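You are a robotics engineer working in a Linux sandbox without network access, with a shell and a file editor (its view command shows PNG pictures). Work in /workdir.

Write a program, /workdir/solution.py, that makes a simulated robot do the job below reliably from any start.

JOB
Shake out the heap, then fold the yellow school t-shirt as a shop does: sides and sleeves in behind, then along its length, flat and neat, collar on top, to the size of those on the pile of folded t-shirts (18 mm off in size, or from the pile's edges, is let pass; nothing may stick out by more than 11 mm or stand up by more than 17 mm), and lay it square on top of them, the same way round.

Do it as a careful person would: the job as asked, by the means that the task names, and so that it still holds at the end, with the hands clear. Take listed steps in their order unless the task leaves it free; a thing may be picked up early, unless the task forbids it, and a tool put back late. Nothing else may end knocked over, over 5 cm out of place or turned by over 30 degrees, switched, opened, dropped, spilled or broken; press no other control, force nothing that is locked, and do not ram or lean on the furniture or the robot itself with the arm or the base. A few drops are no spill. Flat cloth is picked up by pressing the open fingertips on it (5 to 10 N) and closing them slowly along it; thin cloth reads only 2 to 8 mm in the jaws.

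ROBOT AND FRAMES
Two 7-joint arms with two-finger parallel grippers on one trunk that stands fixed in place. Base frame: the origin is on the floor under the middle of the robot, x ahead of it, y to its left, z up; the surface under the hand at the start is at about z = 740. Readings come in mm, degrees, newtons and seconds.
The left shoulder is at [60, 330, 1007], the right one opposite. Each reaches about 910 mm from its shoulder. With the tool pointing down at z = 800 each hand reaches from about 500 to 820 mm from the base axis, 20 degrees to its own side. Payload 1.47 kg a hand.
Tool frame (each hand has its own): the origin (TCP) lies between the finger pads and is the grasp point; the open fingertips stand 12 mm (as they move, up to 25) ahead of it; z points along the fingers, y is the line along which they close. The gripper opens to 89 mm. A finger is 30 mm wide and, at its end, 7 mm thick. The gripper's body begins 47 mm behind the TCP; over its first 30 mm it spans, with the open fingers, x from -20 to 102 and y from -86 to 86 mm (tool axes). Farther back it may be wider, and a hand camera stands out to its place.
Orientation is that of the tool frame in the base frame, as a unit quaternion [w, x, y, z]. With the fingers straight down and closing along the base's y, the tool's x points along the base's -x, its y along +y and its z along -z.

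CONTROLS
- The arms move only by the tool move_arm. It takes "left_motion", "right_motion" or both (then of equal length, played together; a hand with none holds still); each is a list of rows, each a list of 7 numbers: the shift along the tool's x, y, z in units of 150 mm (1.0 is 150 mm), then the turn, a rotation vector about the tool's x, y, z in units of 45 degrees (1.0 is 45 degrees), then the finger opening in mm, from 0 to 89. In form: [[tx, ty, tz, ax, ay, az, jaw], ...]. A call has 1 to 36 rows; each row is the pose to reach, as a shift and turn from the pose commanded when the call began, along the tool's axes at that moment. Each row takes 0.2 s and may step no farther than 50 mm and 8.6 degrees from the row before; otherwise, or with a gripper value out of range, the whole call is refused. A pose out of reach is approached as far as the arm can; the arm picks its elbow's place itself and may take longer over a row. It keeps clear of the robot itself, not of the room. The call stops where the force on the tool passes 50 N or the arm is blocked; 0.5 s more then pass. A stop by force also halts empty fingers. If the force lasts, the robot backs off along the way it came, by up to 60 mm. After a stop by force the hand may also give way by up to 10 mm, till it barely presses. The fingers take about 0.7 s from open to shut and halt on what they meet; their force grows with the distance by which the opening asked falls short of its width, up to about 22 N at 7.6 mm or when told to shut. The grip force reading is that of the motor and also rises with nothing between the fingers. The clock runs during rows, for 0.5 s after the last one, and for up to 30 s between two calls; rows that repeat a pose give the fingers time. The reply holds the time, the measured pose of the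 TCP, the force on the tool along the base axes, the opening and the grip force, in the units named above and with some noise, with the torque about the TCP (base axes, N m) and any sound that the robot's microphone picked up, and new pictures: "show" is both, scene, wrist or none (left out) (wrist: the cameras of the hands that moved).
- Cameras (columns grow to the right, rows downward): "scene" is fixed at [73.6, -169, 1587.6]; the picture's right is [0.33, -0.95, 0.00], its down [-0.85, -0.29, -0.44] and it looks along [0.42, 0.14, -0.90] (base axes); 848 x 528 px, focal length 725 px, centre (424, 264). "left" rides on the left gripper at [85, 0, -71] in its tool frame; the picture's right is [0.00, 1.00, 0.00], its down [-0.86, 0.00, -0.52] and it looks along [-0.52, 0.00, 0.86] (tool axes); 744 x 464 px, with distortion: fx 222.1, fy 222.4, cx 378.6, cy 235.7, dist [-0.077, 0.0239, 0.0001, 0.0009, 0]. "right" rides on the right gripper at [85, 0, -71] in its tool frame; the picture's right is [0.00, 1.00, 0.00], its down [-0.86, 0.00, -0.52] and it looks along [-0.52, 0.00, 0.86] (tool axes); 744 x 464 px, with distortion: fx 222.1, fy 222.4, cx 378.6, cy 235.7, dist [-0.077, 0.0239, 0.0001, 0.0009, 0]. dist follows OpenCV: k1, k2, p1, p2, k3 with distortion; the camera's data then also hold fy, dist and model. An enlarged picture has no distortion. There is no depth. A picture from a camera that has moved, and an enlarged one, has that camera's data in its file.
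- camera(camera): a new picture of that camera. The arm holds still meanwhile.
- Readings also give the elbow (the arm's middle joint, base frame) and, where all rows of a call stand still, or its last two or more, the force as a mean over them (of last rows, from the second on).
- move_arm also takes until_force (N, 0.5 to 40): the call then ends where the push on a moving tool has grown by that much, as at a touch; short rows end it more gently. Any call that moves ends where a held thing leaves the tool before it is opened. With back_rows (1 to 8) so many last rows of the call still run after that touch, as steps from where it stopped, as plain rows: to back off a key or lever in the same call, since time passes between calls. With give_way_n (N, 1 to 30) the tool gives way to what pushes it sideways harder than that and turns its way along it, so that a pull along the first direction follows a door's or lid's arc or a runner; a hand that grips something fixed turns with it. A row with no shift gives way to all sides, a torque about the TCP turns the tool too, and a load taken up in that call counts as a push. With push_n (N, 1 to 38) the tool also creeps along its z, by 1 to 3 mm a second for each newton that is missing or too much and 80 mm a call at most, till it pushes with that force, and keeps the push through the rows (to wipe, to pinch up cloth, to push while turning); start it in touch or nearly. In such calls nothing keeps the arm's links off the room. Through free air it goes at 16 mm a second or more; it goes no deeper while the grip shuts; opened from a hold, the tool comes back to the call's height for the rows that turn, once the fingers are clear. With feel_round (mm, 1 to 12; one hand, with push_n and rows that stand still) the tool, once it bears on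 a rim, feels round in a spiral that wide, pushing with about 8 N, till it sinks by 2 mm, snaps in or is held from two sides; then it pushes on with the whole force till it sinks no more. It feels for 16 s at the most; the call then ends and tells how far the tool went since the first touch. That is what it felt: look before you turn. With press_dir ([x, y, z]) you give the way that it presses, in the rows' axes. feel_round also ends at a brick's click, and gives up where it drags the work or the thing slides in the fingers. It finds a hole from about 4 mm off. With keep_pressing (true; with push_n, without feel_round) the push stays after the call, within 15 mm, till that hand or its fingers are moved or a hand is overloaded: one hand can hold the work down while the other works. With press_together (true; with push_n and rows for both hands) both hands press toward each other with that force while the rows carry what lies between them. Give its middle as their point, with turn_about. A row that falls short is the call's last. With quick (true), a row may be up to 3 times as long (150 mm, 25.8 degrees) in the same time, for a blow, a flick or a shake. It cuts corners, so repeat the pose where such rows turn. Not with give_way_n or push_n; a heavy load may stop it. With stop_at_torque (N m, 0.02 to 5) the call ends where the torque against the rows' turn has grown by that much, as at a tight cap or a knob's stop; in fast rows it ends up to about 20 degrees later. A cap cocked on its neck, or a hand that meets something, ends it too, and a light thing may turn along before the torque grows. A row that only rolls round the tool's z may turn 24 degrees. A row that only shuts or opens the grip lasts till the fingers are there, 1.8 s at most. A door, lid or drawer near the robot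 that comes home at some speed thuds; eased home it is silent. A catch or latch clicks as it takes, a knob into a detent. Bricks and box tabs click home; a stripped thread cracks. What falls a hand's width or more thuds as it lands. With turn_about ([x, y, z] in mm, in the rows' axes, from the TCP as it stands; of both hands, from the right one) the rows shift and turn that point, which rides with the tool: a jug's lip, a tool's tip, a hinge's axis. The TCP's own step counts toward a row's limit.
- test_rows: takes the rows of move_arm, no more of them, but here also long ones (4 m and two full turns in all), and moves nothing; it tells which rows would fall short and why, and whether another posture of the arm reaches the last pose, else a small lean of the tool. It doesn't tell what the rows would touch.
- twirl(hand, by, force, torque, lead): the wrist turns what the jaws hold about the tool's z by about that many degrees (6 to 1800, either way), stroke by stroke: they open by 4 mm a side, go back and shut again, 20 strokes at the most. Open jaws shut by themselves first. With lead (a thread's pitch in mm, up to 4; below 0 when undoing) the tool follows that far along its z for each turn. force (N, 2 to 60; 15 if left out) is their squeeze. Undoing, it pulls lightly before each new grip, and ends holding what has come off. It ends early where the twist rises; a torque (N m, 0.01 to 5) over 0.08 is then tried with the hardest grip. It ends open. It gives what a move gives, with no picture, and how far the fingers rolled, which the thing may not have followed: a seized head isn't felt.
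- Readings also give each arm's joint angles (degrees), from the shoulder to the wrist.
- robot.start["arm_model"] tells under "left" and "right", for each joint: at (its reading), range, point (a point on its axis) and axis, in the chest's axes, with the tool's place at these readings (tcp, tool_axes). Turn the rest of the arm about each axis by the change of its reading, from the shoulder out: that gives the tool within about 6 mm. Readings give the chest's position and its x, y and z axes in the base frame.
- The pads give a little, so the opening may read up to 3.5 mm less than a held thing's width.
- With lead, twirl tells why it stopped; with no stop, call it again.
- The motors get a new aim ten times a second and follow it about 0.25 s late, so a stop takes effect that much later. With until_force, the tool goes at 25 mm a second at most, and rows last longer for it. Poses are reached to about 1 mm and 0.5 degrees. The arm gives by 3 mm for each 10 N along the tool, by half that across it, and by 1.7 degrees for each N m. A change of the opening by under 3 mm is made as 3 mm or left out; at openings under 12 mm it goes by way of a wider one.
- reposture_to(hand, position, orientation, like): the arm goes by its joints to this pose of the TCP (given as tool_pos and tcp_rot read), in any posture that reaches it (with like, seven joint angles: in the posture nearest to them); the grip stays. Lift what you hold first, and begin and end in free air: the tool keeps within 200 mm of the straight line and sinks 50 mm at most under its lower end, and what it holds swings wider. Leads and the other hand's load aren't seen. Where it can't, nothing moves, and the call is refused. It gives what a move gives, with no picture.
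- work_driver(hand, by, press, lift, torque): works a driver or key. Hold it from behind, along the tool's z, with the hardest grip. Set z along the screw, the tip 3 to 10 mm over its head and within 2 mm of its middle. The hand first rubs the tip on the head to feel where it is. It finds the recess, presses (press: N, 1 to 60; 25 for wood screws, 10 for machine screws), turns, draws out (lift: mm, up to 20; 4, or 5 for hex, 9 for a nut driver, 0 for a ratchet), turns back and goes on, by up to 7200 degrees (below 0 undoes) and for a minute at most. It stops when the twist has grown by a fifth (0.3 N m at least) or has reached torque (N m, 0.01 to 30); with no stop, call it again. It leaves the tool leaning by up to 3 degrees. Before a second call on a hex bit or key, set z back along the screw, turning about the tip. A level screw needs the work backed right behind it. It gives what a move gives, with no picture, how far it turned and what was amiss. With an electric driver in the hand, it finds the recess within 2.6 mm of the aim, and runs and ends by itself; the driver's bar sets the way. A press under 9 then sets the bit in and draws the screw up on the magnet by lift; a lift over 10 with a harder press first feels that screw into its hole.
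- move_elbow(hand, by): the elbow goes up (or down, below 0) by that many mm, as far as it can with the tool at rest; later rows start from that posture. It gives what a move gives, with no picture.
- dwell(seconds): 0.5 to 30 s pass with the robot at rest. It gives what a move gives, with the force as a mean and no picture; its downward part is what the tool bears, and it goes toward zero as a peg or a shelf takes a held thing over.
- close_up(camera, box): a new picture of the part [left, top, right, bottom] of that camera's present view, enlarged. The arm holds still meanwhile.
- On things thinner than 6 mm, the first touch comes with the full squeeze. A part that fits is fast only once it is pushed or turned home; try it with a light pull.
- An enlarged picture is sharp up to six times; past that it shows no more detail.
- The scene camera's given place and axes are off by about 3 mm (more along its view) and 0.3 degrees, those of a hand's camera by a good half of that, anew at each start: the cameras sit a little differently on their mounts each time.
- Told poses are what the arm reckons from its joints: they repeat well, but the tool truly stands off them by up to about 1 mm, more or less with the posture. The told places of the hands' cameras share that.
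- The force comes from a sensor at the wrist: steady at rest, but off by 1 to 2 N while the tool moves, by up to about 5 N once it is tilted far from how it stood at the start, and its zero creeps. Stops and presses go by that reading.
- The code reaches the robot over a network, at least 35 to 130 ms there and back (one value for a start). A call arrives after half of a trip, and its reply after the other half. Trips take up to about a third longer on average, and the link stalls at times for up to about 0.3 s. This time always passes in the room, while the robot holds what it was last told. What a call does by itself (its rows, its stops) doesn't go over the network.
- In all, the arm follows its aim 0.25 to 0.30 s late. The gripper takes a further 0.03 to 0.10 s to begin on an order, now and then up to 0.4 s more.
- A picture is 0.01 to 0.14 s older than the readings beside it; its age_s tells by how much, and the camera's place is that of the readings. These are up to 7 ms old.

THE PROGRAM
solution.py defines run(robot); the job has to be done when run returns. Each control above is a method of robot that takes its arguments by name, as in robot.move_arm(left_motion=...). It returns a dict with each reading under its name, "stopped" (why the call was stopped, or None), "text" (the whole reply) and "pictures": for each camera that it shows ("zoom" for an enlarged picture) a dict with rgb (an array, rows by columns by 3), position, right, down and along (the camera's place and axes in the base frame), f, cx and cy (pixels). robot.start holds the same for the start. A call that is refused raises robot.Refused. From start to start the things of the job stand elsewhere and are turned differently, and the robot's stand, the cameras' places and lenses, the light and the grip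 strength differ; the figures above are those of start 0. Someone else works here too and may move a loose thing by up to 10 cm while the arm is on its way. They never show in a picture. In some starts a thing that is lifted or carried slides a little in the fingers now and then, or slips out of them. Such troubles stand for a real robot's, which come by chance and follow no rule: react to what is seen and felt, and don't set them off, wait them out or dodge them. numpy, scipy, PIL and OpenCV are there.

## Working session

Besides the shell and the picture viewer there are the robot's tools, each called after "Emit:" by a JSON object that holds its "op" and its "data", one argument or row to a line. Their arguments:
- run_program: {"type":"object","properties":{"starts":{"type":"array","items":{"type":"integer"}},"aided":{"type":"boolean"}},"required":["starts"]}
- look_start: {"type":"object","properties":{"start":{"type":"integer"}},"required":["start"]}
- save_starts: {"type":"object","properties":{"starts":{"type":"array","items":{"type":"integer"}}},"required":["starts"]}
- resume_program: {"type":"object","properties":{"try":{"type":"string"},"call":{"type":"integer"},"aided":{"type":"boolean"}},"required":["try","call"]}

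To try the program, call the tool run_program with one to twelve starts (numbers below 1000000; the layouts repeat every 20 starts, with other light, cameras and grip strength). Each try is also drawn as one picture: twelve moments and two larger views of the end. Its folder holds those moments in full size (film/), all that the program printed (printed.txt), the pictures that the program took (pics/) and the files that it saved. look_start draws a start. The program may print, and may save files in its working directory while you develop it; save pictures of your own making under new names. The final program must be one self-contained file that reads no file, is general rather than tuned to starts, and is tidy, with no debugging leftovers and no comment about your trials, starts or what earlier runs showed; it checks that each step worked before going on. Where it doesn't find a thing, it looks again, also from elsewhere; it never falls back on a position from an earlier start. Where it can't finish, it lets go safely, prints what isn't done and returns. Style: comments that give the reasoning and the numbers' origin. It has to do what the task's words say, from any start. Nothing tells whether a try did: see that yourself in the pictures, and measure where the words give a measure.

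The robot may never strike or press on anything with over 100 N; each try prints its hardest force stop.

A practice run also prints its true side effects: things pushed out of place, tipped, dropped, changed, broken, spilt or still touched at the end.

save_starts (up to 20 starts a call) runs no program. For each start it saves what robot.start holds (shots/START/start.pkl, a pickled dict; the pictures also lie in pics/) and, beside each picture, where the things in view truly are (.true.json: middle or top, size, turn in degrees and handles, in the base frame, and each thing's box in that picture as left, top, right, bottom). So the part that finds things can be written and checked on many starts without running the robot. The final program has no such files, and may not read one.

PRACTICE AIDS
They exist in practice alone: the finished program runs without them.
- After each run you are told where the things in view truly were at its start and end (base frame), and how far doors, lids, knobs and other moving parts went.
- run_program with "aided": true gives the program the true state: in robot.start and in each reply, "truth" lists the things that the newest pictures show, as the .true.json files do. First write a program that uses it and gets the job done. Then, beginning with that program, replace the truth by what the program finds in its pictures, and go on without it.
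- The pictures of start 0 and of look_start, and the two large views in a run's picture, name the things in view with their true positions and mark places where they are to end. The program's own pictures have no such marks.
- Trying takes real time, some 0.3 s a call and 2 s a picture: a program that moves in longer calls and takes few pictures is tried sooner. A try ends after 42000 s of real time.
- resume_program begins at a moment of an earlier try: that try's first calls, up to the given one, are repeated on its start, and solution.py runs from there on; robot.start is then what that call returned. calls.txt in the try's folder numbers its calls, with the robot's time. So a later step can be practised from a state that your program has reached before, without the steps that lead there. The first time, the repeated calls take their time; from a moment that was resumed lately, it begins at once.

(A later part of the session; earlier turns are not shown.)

```bash
cd /workdir; ls; ls dev; wc -l dev/p*.py; cat dev/p1_arms.py
```

```text
dev
dev011
dev012
pics
runs
shots
solution.py
start0
view
base.py
build.py
core.py
e1.py
e12.py
e2.py
e3.py
e4.py
e5.py
e6.py
e7.py
looks.py
mg.py
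mock.py
mock2.py
mock3.py
moves.py
old
p1_arms.py
p2_sight.py
p3_moves.py
p4_job.py
shape.py
sheet.py
stereo.py
t_cls.py
t_face.py
t_fit.py
t_fit2.py
t_fit3.py
t_geo.py
t_hem.py
t_pile.py
tags.py
v.py
vis.py
  325 dev/p1_arms.py
  329 dev/p2_sight.py
  551 dev/p3_moves.py
   69 dev/p4_job.py
 1274 total
"""Shake out a heaped t-shirt, fold it as a shop does and lay it on the pile.

1. Open it: hang it from a corner, take the opposite corner too and lay it
   down; then take it by the shoulders, and last by the hem, till it lies flat
   on its face.
2. Fold the sides and sleeves onto its back, then the collar end over the hem.
3. Tow the bundle onto the pile by a corner. Hung from one hand it would
   pleat, and only the right arm reaches the pile.

Every step is checked in the hand cameras and done again if it went wrong.
Lengths are in mm, angles in degrees and places in the base frame.
"""
import itertools

import cv2
import numpy as np
from scipy.spatial import cKDTree
from scipy.spatial.transform import Rotation
#D<
import json, os, time, traceback
_log = open('log.txt', 'a') if os.path.exists('printed.txt') else None
START = int(os.getcwd().split('start')[-1].split('_')[0]) if 'start' in os.getcwd() else int(os.environ.get('ST', 0))
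def log(*a):
    s = ' '.join(str(np.round(x, 1).tolist()) if isinstance(x, (np.ndarray, float, np.floating)) else str(x) for x in a)
    if _log: _log.write(s + '\n'); _log.flush()
    else: print(s)
TAG = ['']
def tag(t): TAG[0] = t
def keep(arms, hand, reply):
    p = reply['pictures']['zoom']; name = f'z_{arms.n:03d}_{TAG[0]}_{hand}'
    if _log:
        cv2.imwrite(name + '.png', p['rgb'][..., ::-1]); json.dump({k: np.asarray(x).tolist() for k, x in p.items() if k != 'rgb'}, open(name + '.json', 'w'))
    for t in reply.get('truth') or []:
        if 'yellow' in t['name'] and arms.noted != arms.clock:
            log('SNAP', TAG[0], 'n', arms.n, 'own', t['own_corners'], 'neck', t['neck'], 'open', t['lies_open'], 'top', t['top_z'], 'mid', t['centre']); arms.noted = arms.clock
        if 'blue' in t['name'] and (t['centre'], t['yaw']) != arms.blue:
            arms.blue = t['centre'], t['yaw']; log('BLUE', t['centre'], t['yaw'] + 90)
def peek(arms, hand, t, box=(250, 130, 510, 330)):
    tag(t); arms.zoom(hand, box)
#D>

HANDS = ("left", "right")
SIDE = {"left": 1, "right": -1}
SHOULDER = {hand: np.array([60., 330. * SIDE[hand], 1007.]) for hand in HANDS}
TABLE = 740.
TABLE_LOW, TABLE_HIGH = np.array([200., -780.]), np.array([900., 420.])
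# The shirt is worked on along this line: within reach of both hands, and with
# its 540 mm span clear of the pile and of the table's left edge.
WORK_Y = 40.
# With these yaws the hand cameras stand outward, so that they cannot meet.
OUTWARD = {hand: 270. * SIDE[hand] for hand in HANDS}
FINGERS_DOWN = np.diag([-1., 1., -1.])
QUICK = 140.  # mm a row; quick rows may be 150 long, plain ones 50


class Setback(Exception):
    """A step did not work out."""


# ------------------------------------------------------------------ geometry

def norm(v):
    return np.linalg.norm(v, axis=-1)


def unit(v):
    return np.asarray(v, float) / max(norm(v), 1e-9)


def heading(v):
    return float(np.degrees(np.arctan2(v[1], v[0])))


def way(angle):
    return np.array([np.cos(np.radians(angle)), np.sin(np.radians(angle))])


def left_of(v):
    return np.array([-v[1], v[0]])


def wrap(angle):
    return (angle + 180) % 360 - 180


class Frame:
    """A place and a heading on the table."""

    def __init__(self, origin, angle):
        self.origin, self.angle = np.array(origin, float), float(angle)

    @property
    def axis(self):
        return way(self.angle)

    def turned(self, v):
        return np.asarray(v, float) @ np.array([self.axis, left_of(self.axis)])

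    def place(self, p):
        return self.turned(p) + self.origin

    def local(self, p):
        return (p - self.origin) @ np.array([self.axis, left_of(self.axis)]).T


# ------------------------------------------------------------------ the arms
# A pose is [x, y, z, yaw, lean toward x, lean toward y, jaw opening]. The yaw
# is not wrapped, so it also tells how far the wrist is wound up.

def orientation(yaw, lean):
    tilt = Rotation.from_rotvec([lean[1], -lean[0], 0], degrees=True)
    turn = Rotation.from_euler("z", yaw, degrees=True)
    return (tilt * turn).as_matrix() @ FINGERS_DOWN


def tip_length(jaw):
    """How far the fingertips stand ahead of the TCP: they swing on 55 mm
    links, from 12 mm wide open to 25 mm nearly shut."""
    return np.sqrt(55. ** 2 - (jaw / 2 - 8.9) ** 2) - 29.7


def wrist_from_shoulder(hand, tcp, tool_z):
    """By the arm model the wrist is 247 mm behind the TCP and 76 mm aside."""
    v = tcp - 247 * tool_z - SHOULDER[hand]
    return v - 76 * unit(v - (v @ tool_z) * tool_z)


def lean_to_reach(hand, tcp, lean=(0, 0), limit=628):
    """Add the least outward lean that brings the wrist into reach (649 at most)."""
    out = unit((tcp - SHOULDER[hand])[:2])
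    for extra in range(91):
        total = np.add(lean, extra * out)
        if norm(wrist_from_shoulder(hand, tcp, orientation(0, total)[:, 2])) <= limit:
            break
    return total


def pose(hand, xy, z, yaw, jaw, lean=(0, 0)):
    tcp = np.array([*xy, z], float)
    return np.array([*tcp, yaw, *lean_to_reach(hand, tcp, lean), jaw])


def tips_at(hand, xy, height, yaw, jaw, lean=(0, 0)):
    """The pose that has the fingertips' middle at xy, so high over the table."""
    tips, total = np.array([*xy, TABLE + height]), lean
    for _ in range(3):
        tcp = tips - orientation(yaw, total)[:, 2] * tip_length(jaw)
        total = lean_to_reach(hand, tcp, lean, limit=640)
    # A leaning finger, 30 mm wide, touches down with a corner first.
    tcp[2] += 15 * np.sin(np.radians(abs(total @ way(yaw))))
    return np.array([*tcp, yaw, *total, jaw])


def view_pose(hand, x=480., y=None):
    """From here the hand's camera sees the work area, and the hand is aside."""
    y = WORK_Y + 270 * SIDE[hand] if y is None else y
    return pose(hand, (x, y), 1120, OUTWARD[hand], 89, (0, -12 * SIDE[hand]))


def winding(hand, xy, yaw):
    """The last joint's angle, near enough; its range is 175 to either side."""
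    return SIDE[hand] * (yaw - heading(xy - SHOULDER[hand][:2])) - 180


def hull(hand, q):
    """Balls (centres, radii) that cover fingers, gripper, camera and arm."""
    turn, jaw = orientation(q[3], q[4:6]), q[6] / 2
    tool = np.array([[0, jaw, -3, 22], [0, -jaw, -3, 22], [0, jaw + 18, -60, 30],
                     [0, -jaw - 18, -60, 30], [0, 0, -100, 55], [0, 0, -160, 48],
                     [0, 0, -230, 55], [88, 0, -75, 30], [55, 0, -115, 24]], float)
    wrist = wrist_from_shoulder(hand, q[:3], turn[:, 2])
    span, along = np.clip(norm(wrist), 100, 648), unit(wrist)
    # Upper arm 298, forearm 351, elbow up.
    foot = (298 ** 2 - 351 ** 2 + span ** 2) / (2 * span)
    up = unit(np.array([0, 0, 1.]) - along[2] * along)
    elbow = foot * along + np.sqrt(max(298 ** 2 - foot ** 2, 0)) * up
    arm = SHOULDER[hand] + np.vstack([np.linspace(wrist, elbow, 6),
                                      np.linspace(elbow, [0, 0, 0], 5)[1:],
                                      [[0, 0, -90], [0, 0, -180]]])
    return (np.vstack([q[:3] + tool[:, :3] @ turn.T, arm]),
            np.r_[tool[:, 3], np.full(len(arm), 66.)])


def clearance(left, right):
    (a, a_radii), (b, b_radii) = hull("left", left), hull("right", right)
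    return (norm(a[:, None] - b) - a_radii[:, None] - b_radii).min()


def leg(poses=None, step=48., rows=1):
    """A straight move of the given hands, at so many mm a row at most."""
    return poses or {}, step, rows


class Arms:
    """Turns legs between absolute poses into the robot's relative rows."""

    def __init__(self, robot):
        self.robot, self.reply = robot, robot.start
        self.aim = {hand: view_pose(hand) for hand in HANDS}
        self.exact = False  # whether self.aim is just what the robot aims at
        self.n = 0; self.noted = self.blue = None  #D

    @property
    def clock(self):
        return self.reply["clock"]

    def position(self, hand):
        return np.array(self.reply[hand + "_tool_pos"], float)

    def rotation(self, hand):
        w, x, y, z = self.reply[hand + "_tcp_rot"]
        return Rotation.from_quat([x, y, z, w]).as_matrix()

    def holds(self, hand):
        """Shut jaws read 2 mm or more on cloth, and about 0 on nothing."""
        return self.aim[hand][6] < 1 and self.reply[hand + "_opening"] > 1.2

    def check_hold(self, hands):
        if not all(self.holds(hand) for hand in hands):
            raise Setback("the cloth is not in the fingers")

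    def at(self, hand, xy=None, z=None, yaw=None, jaw=None):
        """The hand's present pose, but for what is given."""
        q = self.aim[hand]
        return pose(hand, q[:2] if xy is None else xy, q[2] if z is None else z,
                    q[3] if yaw is None else yaw, q[6] if jaw is None else jaw)

    def reposture(self, hands=HANDS):
        """Go to the aims by the joints, elbows up. That keeps the shoulders off
        their limits and makes the aims exact again after a stopped call."""
        for hand in hands:
            q = self.aim[hand]
            x, y, z, w = Rotation.from_matrix(orientation(q[3], q[4:6])).as_quat()
            swing = -SIDE[hand] * heading(q[:2] - SHOULDER[hand][:2])
            try:
                self.reply = self.robot.reposture_to(
                    hand=hand, position=q[:3].tolist(), orientation=np.r_[w, x, y, z].tolist(),
                    like=[swing, 10, 0, 90, 0, 80, float(winding(hand, q[:2], q[3]))])
            except self.robot.Refused as refusal:
                log('REFUSED', refusal)  #D
                self.aim_at_readings(hand)
                raise Setback(f"a move was refused: {refusal}") from refusal
            self.n += 1; log(f'  #{self.n} reposture t', self.clock)  #D
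        self.exact = True

    def aim_at_readings(self, hand):
        turn, q = self.rotation(hand), self.aim[hand]
        lean = unit(turn[:2, 2]) * np.degrees(np.arccos(np.clip(-turn[2, 2], -1, 1)))
        yaw = heading((FINGERS_DOWN @ orientation(0, lean).T @ turn @ FINGERS_DOWN)[:, 0])
        # The last joint's reading tells which of the equal yaws it is.
        near = (SIDE[hand] * (180 + self.reply[hand + "_joint angles"][6])
                + heading(self.position(hand) - SHOULDER[hand]))
        self.aim[hand] = np.array([*self.position(hand), near + wrap(yaw - near), *lean, q[6]])
        self.exact = False

    def rows(self, legs):
        """The poses of both hands, row by row."""
        rows = [np.array([self.aim[hand] for hand in HANDS])]
        for poses, step, least in legs:
            begin = rows[-1]
            end = np.array([poses.get(hand, q) for hand, q in zip(HANDS, begin)])
            turn = 8. if step < 50 else 22.  # of the 8.6 or 25.8 allowed
            count = max(least, norm((end - begin)[:, :3]).max() / step,
                        norm((end - begin)[:, 3:6]).max() / turn)
            rows += list(np.linspace(begin, end, int(np.ceil(count - 1e-6)) + 1)[1:])
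        return np.array(rows[1:])

    def gap(self, legs):
        return min(clearance(*row) for row in self.rows(legs))

    def go(self, *legs, until_force=None):
        gap = self.gap(legs)
        if gap < min(5, clearance(*self.aim.values()) - 1):
            raise Setback("the arms would meet")
        rows = self.rows(legs)
        hands = [hand for hand in HANDS if any(hand in poses for poses, _, _ in legs)]
        for first in range(0, len(rows), 36):
            paths = {hand: rows[first:first + 36, HANDS.index(hand)] for hand in hands}
            t0, c0 = time.time(), self.clock  #D
            self.play(paths, until_force)
            self.n += 1; log(f"  #{self.n} rows {len(rows)} t {self.clock} dt {self.clock - c0:.1f} real {time.time() - t0:.0f} gap {gap:.0f}", self.reply['stopped'] or '', *[l for l in self.reply['text'].split('\n') if any(w in l for w in ('reach', 'sound', 'slip', 'short', 'left the'))])  #D
            for h in hands: log('     ', h, self.aim[h], 'off', self.position(h) - self.aim[h][:3], 'open', self.reply[h + '_opening'], 'F', np.array(self.reply[h + '_contact_force']))  #D
            # The arm gives by 3 mm for 10 N, so 12 mm off is no ordinary press.
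            astray = any(norm(self.position(h) - self.aim[h][:3]) > 12 for h in hands)
            if astray or self.reply["stopped"] or "out of reach" in self.reply["text"]:
                for hand in hands:
                    self.aim_at_readings(hand)
                if not until_force and (astray or self.reply["stopped"]):
                    raise Setback("a move was cut short")
                if self.reply["stopped"]:
                    return

    def play(self, paths, until_force):
        call = {"until_force": until_force} if until_force else {}
        for hand, path in paths.items():
            path = np.vstack([self.aim[hand], path])
            turns = np.array([orientation(q[3], q[4:6]) for q in path])
            shift = (path[:, :3] - path[0, :3]) @ turns[0]
            turn = Rotation.from_matrix(turns[0].T @ turns)
            if (norm(np.diff(shift, axis=0)).max() > 49.5
                    or np.degrees((turn[:-1].inv() * turn[1:]).magnitude()).max() > 8.5):
                call["quick"] = True
            call[hand + "_motion"] = np.c_[shift / 150, turn.as_rotvec(degrees=True) / 45,
                                           path[:, 6].clip(0, 89)][1:].tolist()
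        try:
            self.reply = self.robot.move_arm(**call)
        except self.robot.Refused as refusal:
            raise Setback(f"a move was refused: {refusal}") from refusal
        self.aim.update({hand: path[-1].copy() for hand, path in paths.items()})

    def zoom(self, hand, box):
        reply = self.robot.close_up(camera=hand, box=[int(edge) for edge in box])
        self.n += 1; keep(self, hand, reply)  #D
        return reply["pictures"]["zoom"]

    def zoom_on(self, hand, xy, z, radius):
        """A picture of a disc; the camera's nominal data do for framing it."""
        turn = self.rotation(hand)
        camera = dict(position=self.position(hand) + turn @ [85, 0, -71], right=turn[:, 1],
                      down=turn @ [-.856, 0, -.517], along=turn @ [-.517, 0, .856],
                      f=222., cx=378., cy=236.)
        u, v = project(camera, [[*(xy + radius * way(a)), z] for a in range(0, 360, 30)])
        # Below row 268 the fingers come into view.
        return self.zoom(hand, [u.min().clip(0, 680), v.min().clip(0, 200),
                                u.max().clip(60, 744), v.max().clip(60, 268)])
```

```bash
cd /workdir; cat dev/p2_sight.py
```

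```text
# -------------------------------------------------------------------- seeing
# Pictures are laid onto a level map of the table with cells of 2 mm.

CELL = 2.
MAP_CORNER = np.array([960., 520.])
MAP = MAP_CORNER - CELL * np.moveaxis(np.indices((430, 660)), 0, -1)
ON_TABLE = np.all((MAP > TABLE_LOW - 20) & (MAP < TABLE_HIGH + 20), axis=-1)


def project(picture, points):
    """Pixels of points in an enlarged picture, which has no distortion."""
    rays = np.asarray(points, float) - picture["position"]
    depth = np.maximum(rays @ picture["along"], 1e-3)
    return (picture["cx"] + picture["f"] * (rays @ picture["right"]) / depth,
            picture["cy"] + picture["f"] * (rays @ picture["down"]) / depth)


def sample(picture, image, z, places=MAP):
    """The image's values at places on the level z; 0 where they are not seen."""
    u, v = project(picture, np.dstack([places, np.full(places.shape[:2], z)]))
    return cv2.remap(image.astype("f4"), u.clip(-9, 9999).astype("f4"),
                     v.clip(-9, 9999).astype("f4"), cv2.INTER_LINEAR)


def seen(picture, z, places=MAP):
    return sample(picture, np.ones(picture["rgb"].shape[:2]), z, places) > .99


def yellowness(picture, z):
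    """Over 0.3 on the shirt, in light or shade; under 0 on its blue badge."""
    r, g, b = np.moveaxis(picture["rgb"].astype("f4"), -1, 0)
    return sample(picture, (np.minimum(r, g) - b) / (np.maximum(r, g) + 12), z)


def tint(picture, z):
    """Colour without brightness. A colour cast only adds a constant to it."""
    logs = np.log(cv2.GaussianBlur(picture["rgb"].astype("f4"), (0, 0), .8) + 8)
    return sample(picture, logs[..., [2, 0]] - logs[..., [1]], z)


def opened(mask, size):
    return cv2.morphologyEx(mask.astype("u1"), cv2.MORPH_OPEN, np.ones((size, size))) > 0


def area(mask):
    return mask.sum() * CELL ** 2


def filled(polygon):
    cells = np.round((MAP_CORNER - polygon)[:, ::-1] / CELL * 16).astype("i4")
    return cv2.fillPoly(np.zeros(MAP.shape[:2], "u1"), [cells], 1, shift=4) > 0


def resample(polygon, step):
    loop = np.vstack([polygon, polygon[:1]])
    run = np.r_[0, np.cumsum(norm(np.diff(loop, axis=0)))]
    return np.stack([np.interp(np.arange(0, run[-1], step), run, c) for c in loop.T], 1)


def normals(loop, reach):
    """Outward normals of a closed line."""
    chord = np.roll(loop, -reach, 0) - np.roll(loop, reach, 0)
    out = chord[:, ::-1] * [1, -1] / (norm(chord)[:, None] + 1e-9)
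    return out * np.sign(np.sum(out * (loop - loop.mean(0))))


class Blob:
    """The biggest patch of a mask: its cells, its rim and the rim's normals."""

    def __init__(self, mask):
        if area(opened(mask, 5)) < 5000:  # a fifth of what a heap covers
            raise Setback("nothing of that colour is in sight")
        loops, _ = cv2.findContours(mask.astype("u1"), cv2.RETR_EXTERNAL, cv2.CHAIN_APPROX_NONE)
        rim = resample(MAP_CORNER - CELL * max(loops, key=cv2.contourArea)[:, 0, ::-1], 3.)
        self.normals = normals(rim, 3)
        self.rim = rim + self.normals * CELL / 2
        self.mask = filled(self.rim)
        self.cells = MAP[self.mask]
        self.centre = self.cells.mean(0)
        # Rim points match by place and direction: a right angle counts as 35 mm.
        self.tree = cKDTree(np.hstack([self.rim, 25 * self.normals]))

    def match(self, points, directions):
        return self.tree.query(np.hstack([points, 25 * directions]))

    def rim_near(self, point, direction):
        return self.rim[self.match(point, direction)[1]]

    def tip(self, scores):
        """The cell with the best score, and the way from it into the cloth."""
        tip = self.cells[np.argmax(scores)]
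        return tip, unit(self.cells[norm(self.cells - tip) < 45].mean(0) - tip)


class Shirt(Blob):
    """The yellow cloth. Raised parts are smeared away from each camera, so only
    that counts on which all cameras that see the place agree."""

    def __init__(self, pictures, z=TABLE + 3):
        self.pictures = pictures
        views = [(yellowness(p, z), seen(p, z)) for p in pictures]
        self.colour = np.min([np.where(known, y, 9) for y, known in views], axis=0)
        super().__init__((self.colour > .3) & (self.colour < 9) & ON_TABLE)

    def face_up(self, fit):
        """The front shows a badge 165 mm below the collar, and a deep neckline."""
        badge = self.mask & (self.colour < 0) & (norm(fit.local(MAP) - [165, 0]) < 55)
        neck = max(neckline(p, fit, TABLE + 5) for p in self.pictures)
        log('FACE badge', area(badge), 'neck', round(neck, 3))  #D
        return area(badge) > 400 or neck > .02


def neckline(picture, collar, z):
    """Contrast of the front neckband's seam, a dark arc 54 to 86 mm below the
    collar's tips: about 0.03 to 0.045 where it shows and 0.01 on plain cloth."""
    places = collar.place(np.moveaxis(np.indices((90, 151)), 0, -1) + [20, -75])
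    if not seen(picture, z, places).all():
        return 0.
    logs = np.log(sample(picture, picture["rgb"].sum(2), z, places) + 20)
    dark = (cv2.GaussianBlur(logs, (0, 0), 5) - cv2.GaussianBlur(logs, (0, 0), 1.5)).clip(-.05, .05)
    across, best = np.arange(-44, 45), 0.
    for depth, sag, aside in itertools.product(range(54, 88, 2), (22, 28, 34), range(-14, 15, 2)):
        down = np.round(depth - 20 - sag * (across / 44) ** 2).astype(int)
        arc = dark[down, across + aside + 75]
        best = max(best, min(arc[:45].mean(), arc[44:].mean()))
    return float(best)


# Half the outline of the flat shirt, as measured in the hand cameras:
# (down from the collar's tips, out from the middle line).
HALF = np.array([(12, 0), (9, 35), (0, 59), (11, 70), (43, 150), (76, 215), (113, 267),
                 (203, 216), (200, 178), (487, 177), (488, 0)], float)
LENGTH = 488.
OUTLINE = np.vstack([HALF, HALF[-2:0:-1] * [1, -1]])
EDGE = resample(OUTLINE, 6.)
EDGE_NORMALS = normals(EDGE, 1)
DOWN = EDGE[:, 0]
PARTS = {"top": DOWN < 75, "body": (DOWN < 36) | ((DOWN > 240) & (DOWN < 450))}


class Fit(Frame):
    """One part of the outline drawn onto the cloth's rim, by least squares from
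    a first guess. The origin is at the collar, the axis points to the hem."""

    def __init__(self, shirt, guess, part):
        super().__init__(guess.origin, guess.angle)
        own = PARTS[part]
        for reach in (36, 31, 24, 18, 15, 13, 13):
            points = self.place(EDGE[own])
            miss, index = shirt.match(points, self.turned(EDGE_NORMALS[own]))
            points, index = points[miss < reach], index[miss < reach]
            if len(points) < 10:
                break
            pivot, out = points.mean(0), shirt.normals[index]
            lever = np.sum((points - pivot) * out[:, ::-1] * [1, -1], axis=1)
            terms = np.c_[out, lever / 150]
            gaps = np.sum((shirt.rim[index] - points) * out, axis=1)
            x, y, turn = np.linalg.solve(terms.T @ terms + .5 * np.eye(3), terms.T @ gaps)
            step = Frame(pivot + [x, y], np.degrees(turn / 150))
            self.origin, self.angle = step.place(self.origin - pivot), self.angle + step.angle
        miss = shirt.match(self.place(EDGE), self.turned(EDGE_NORMALS))[0]
        close = np.exp(-(miss / 13) ** 2)
        self.outside = area(shirt.mask & ~filled(self.place(OUTLINE)))
        # The part counts most; the rest of the rim and stray cloth break ties.
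        self.score = 1000 * close[own].mean() + 1.8 * close.sum() - self.outside / 50
        # The share of the part that is in sight, on the worse of its two sides.
        self.shown = min(np.mean(miss[own & (k * EDGE[:, 1] >= 0)] < 14) for k in (1, -1))


def guesses(shirt, own, count):
    """Pairs of outline and rim points that face the same way vote for a place."""
    rim, out, found = shirt.rim[::3], shirt.normals[::3], []
    for angle in range(0, 360, 4):
        frame = Frame((0, 0), angle)
        i, j = np.nonzero(frame.turned(EDGE_NORMALS[own][::2]) @ out.T > .97)
        bins = (rim[j] - frame.turned(EDGE[own][::2])[i] + 1200) // 8
        votes = np.zeros((350, 350), "f4")
        np.add.at(votes, tuple(bins.astype(int).clip(0, 349).T), 1)
        votes = cv2.GaussianBlur(votes, (5, 5), .9)
        for _ in range(3):
            peak = np.unravel_index(np.argmax(votes), votes.shape)
            found.append((votes[peak], Frame(np.array(peak) * 8 - 1196, angle)))
            cv2.circle(votes, (int(peak[1]), int(peak[0])), 3, 0, -1)
    return [frame for _, frame in sorted(found, key=lambda f: -f[0])[:count]]


def fit_parts(shirt):
    whole = guesses(shirt, DOWN >= 0, 20)
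    return {part: max((Fit(shirt, guess, part) for guess in whole + guesses(shirt, own, 20)),
                      key=lambda fit: fit.score)
            for part, own in PARTS.items()}


class Edge(Frame):
    """A stretch of the cloth's rim, about its middle. The axis points outward."""

    def __init__(self, shirt, first, last):
        index = np.arange(first - 20, last + 21) % len(shirt.rim)
        self.line = shirt.rim[index[20:-20]]
        out = left_of(self.line[-1] - self.line[0])
        out *= np.sign(out @ shirt.normals[index[20:-20]].mean(0))
        super().__init__((self.line[0] + self.line[-1]) / 2, heading(out))
        self.width = norm(out)
        self.bow = abs(self.local(self.line)[:, 0]).max()
        # At a corner the rim turns inward: by how much, 60 mm beyond the ends?
        self.cornered = -self.local(shirt.rim[index[[0, -1]]])[:, 0].max()

    def stitching(self, picture):
        """Contrast of a dark line along the edge, 9 to 28 mm inside it: 0.04 to
        0.14 at the hem, and mostly under 0.02 at a seam or a fold."""
        places = self.line[8:-8, None] - np.arange(4, 34)[:, None] * self.axis
        if not seen(picture, TABLE + 4, places).all():
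            return 0.
        logs = np.log(sample(picture, picture["rgb"].sum(2), TABLE + 4, places) + 20)
        cuts = np.array([np.median(part, axis=0) for part in np.array_split(logs, 4)])
        return np.median((np.minimum(cuts[:, :-10], cuts[:, 10:]) - cuts[:, 5:-5]).max(1))


def find_hem(shirt):
    """A straight, stitched edge between two corners, or None. The hem is 350 mm
    wide, but less of it shows where a side lies folded in."""
    bends = cv2.approxPolyDP(shirt.rim.astype("f4"), 6, True)[:, 0]
    found = []
    for first, last in itertools.permutations({np.argmin(norm(shirt.rim - p)) for p in bends}, 2):
        steps = (last - first) % len(shirt.rim)
        if not 78 < steps < 150:  # of 3 mm
            continue
        edge = Edge(shirt, first, first + steps)
        if 235 < edge.width < 385 and edge.bow < 20 and edge.cornered > 22:
            stitching = max(edge.stitching(picture) for picture in shirt.pictures)
            # The shorter an edge is, the likelier it is to pass by chance.
            if stitching > np.interp(edge.width, [260, 320], [.065, .03]):
                found.append((stitching + edge.width / 1500 - edge.bow / 500, edge))
    return max(found, key=lambda f: f[0])[1] if found else None


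class Box(Frame):
    """The rectangle of a blob's main edges, about its middle and turned nearly
    as guessed. bulge is how far the rim stands out beyond them at most."""

    def __init__(self, blob, guess):
        def spread(angle):
            cells = Frame((0, 0), angle).local(blob.cells[::3])
            return np.prod(np.ptp(np.percentile(cells, [1.5, 98.5], axis=0), axis=0))

        super().__init__(blob.centre, min(guess + np.arange(-24, 25), key=spread))
        for _ in range(4):
            rim, out = self.local(blob.rim), self.local(blob.normals + self.origin)
            edges = [[rim[sign * out[:, k] > .8] for k in (0, 1)] for sign in (-1, 1)]
            if min(len(edge) for pair in edges for edge in pair) < 8:
                raise Setback("the cloth is no rectangle")
            low, high = (np.array([np.median(pair[k][:, k]) for k in (0, 1)]) for pair in edges)
            # The two sides are the straightest edges, so they give the angle.
            sides = [pair[1][abs(pair[1][:, 1] - at[1]) < 14] for pair, at in zip(edges, (low, high))]
            along, across = np.vstack([side - side.mean(0) for side in sides if len(side)]).T
            self.origin = self.place((low + high) / 2)
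            self.angle += np.degrees(along @ across / max(along @ along, 1))
        self.size = high - low
        self.bulge = max((low - rim.min(0)).max(), (rim.max(0) - high).max())
        log('BOX', self.origin, wrap(self.angle), 'size', self.size, 'out lo', low - rim.min(0), 'out hi', rim.max(0) - high)  #D

    def corner(self, signs):
        return self.place(self.size / 2 * signs)


class Pile(Box):
    """The folded shirts: what on the table is neither of its colour nor yellow.
    The axis points to the collar."""

    HEIGHT = 41.  # two shirts of 21 mm
    LEVEL = TABLE + 32  # the top shirt's rounded edge shows at half its height

    def __init__(self, picture):
        zone, tints = self.free_table(picture)
        odd = Blob(opened(zone & (norm(tints) > .25), 9))
        self.colour = np.median(tints[odd.mask], axis=0)
        blob = Blob(self.showing(picture))
        self.whole = seen(picture, self.LEVEL, (blob.rim + 10 * blob.normals)[None]).all()
        box = Box(blob, cv2.minAreaRect(blob.cells.astype("f4"))[2])
        if not 170 < box.size.min() <= box.size.max() < 290:
            raise Setback("that is not the pile")
        angle = box.angle + 90 * (box.size[1] > box.size[0])
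        # The collar's tips stand 5 mm beyond the main edge of their end.
        ends = [Frame(box.origin + (box.size.max() / 2 + 5) * way(a), a + 180)
                for a in (angle, angle + 180)]
        collar = max(ends, key=lambda end: neckline(picture, end, self.LEVEL + 7))
        log('PILE neck', [round(neckline(picture, end, self.LEVEL + 7), 3) for end in ends])  #D
        super().__init__(blob, wrap(collar.angle + 180))

    def free_table(self, picture):
        """Where the table's right part is seen and not the shirt, and the tints
        there less the table's own."""
        zone = seen(picture, self.LEVEL) & (MAP[..., 1] < WORK_Y - 200)
        zone &= np.all((MAP > TABLE_LOW + 30) & (MAP < TABLE_HIGH - 40), axis=-1)
        yellow = opened(yellowness(picture, self.LEVEL) > .3, 3)
        if area(opened(yellow, 5)) >= 5000:
            zone &= ~Blob(yellow).mask
        if not zone.any():
            raise Setback("the table is not in sight")
        tints = tint(picture, self.LEVEL)
        return zone, tints - np.median(tints[zone], axis=0)

    def showing(self, picture):
        zone, tints = self.free_table(picture)
        return opened(zone & (tints @ self.colour > .5 * self.colour @ self.colour), 2)

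    def covers(self, xy, margin=0.):
        return np.all(abs(self.local(xy)) < self.size / 2 + margin, axis=-1)

    def follow(self, picture):
        """The pile may be shifted at any time. Move its rectangle as little as
        will cover what still shows of it beside the shirt."""
        grid = CELL * (np.moveaxis(np.indices((241, 241)), 0, -1) - 120)
        showing, best = self.showing(picture).astype("f4"), None
        for turn in range(-24, 25):
            frame = Frame(self.origin, self.angle + turn)
            row, column = np.moveaxis((MAP_CORNER - frame.place(grid)) / CELL, -1, 0).astype("f4")
            covered = cv2.boxFilter(cv2.remap(showing, column, row, cv2.INTER_LINEAR), -1,
                                    tuple(int(s / CELL) // 2 * 2 + 3 for s in self.size[::-1]),
                                    normalize=False, borderType=cv2.BORDER_CONSTANT)
            # A move has to cover a new strip 60 mm long to be believed.
            gain = covered * CELL ** 2 - 60 * (norm(grid) + 2 * abs(turn))
            peak = np.unravel_index(np.argmax(gain), gain.shape)
            if best is None or gain[peak] > best[0]:
                best = gain[peak], frame.place(grid[peak]), frame.angle
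        log('FOLLOW', self.local(best[1]), best[2] - self.angle, 'showing', area(showing))  #D
        self.origin, self.angle = best[1:]
```

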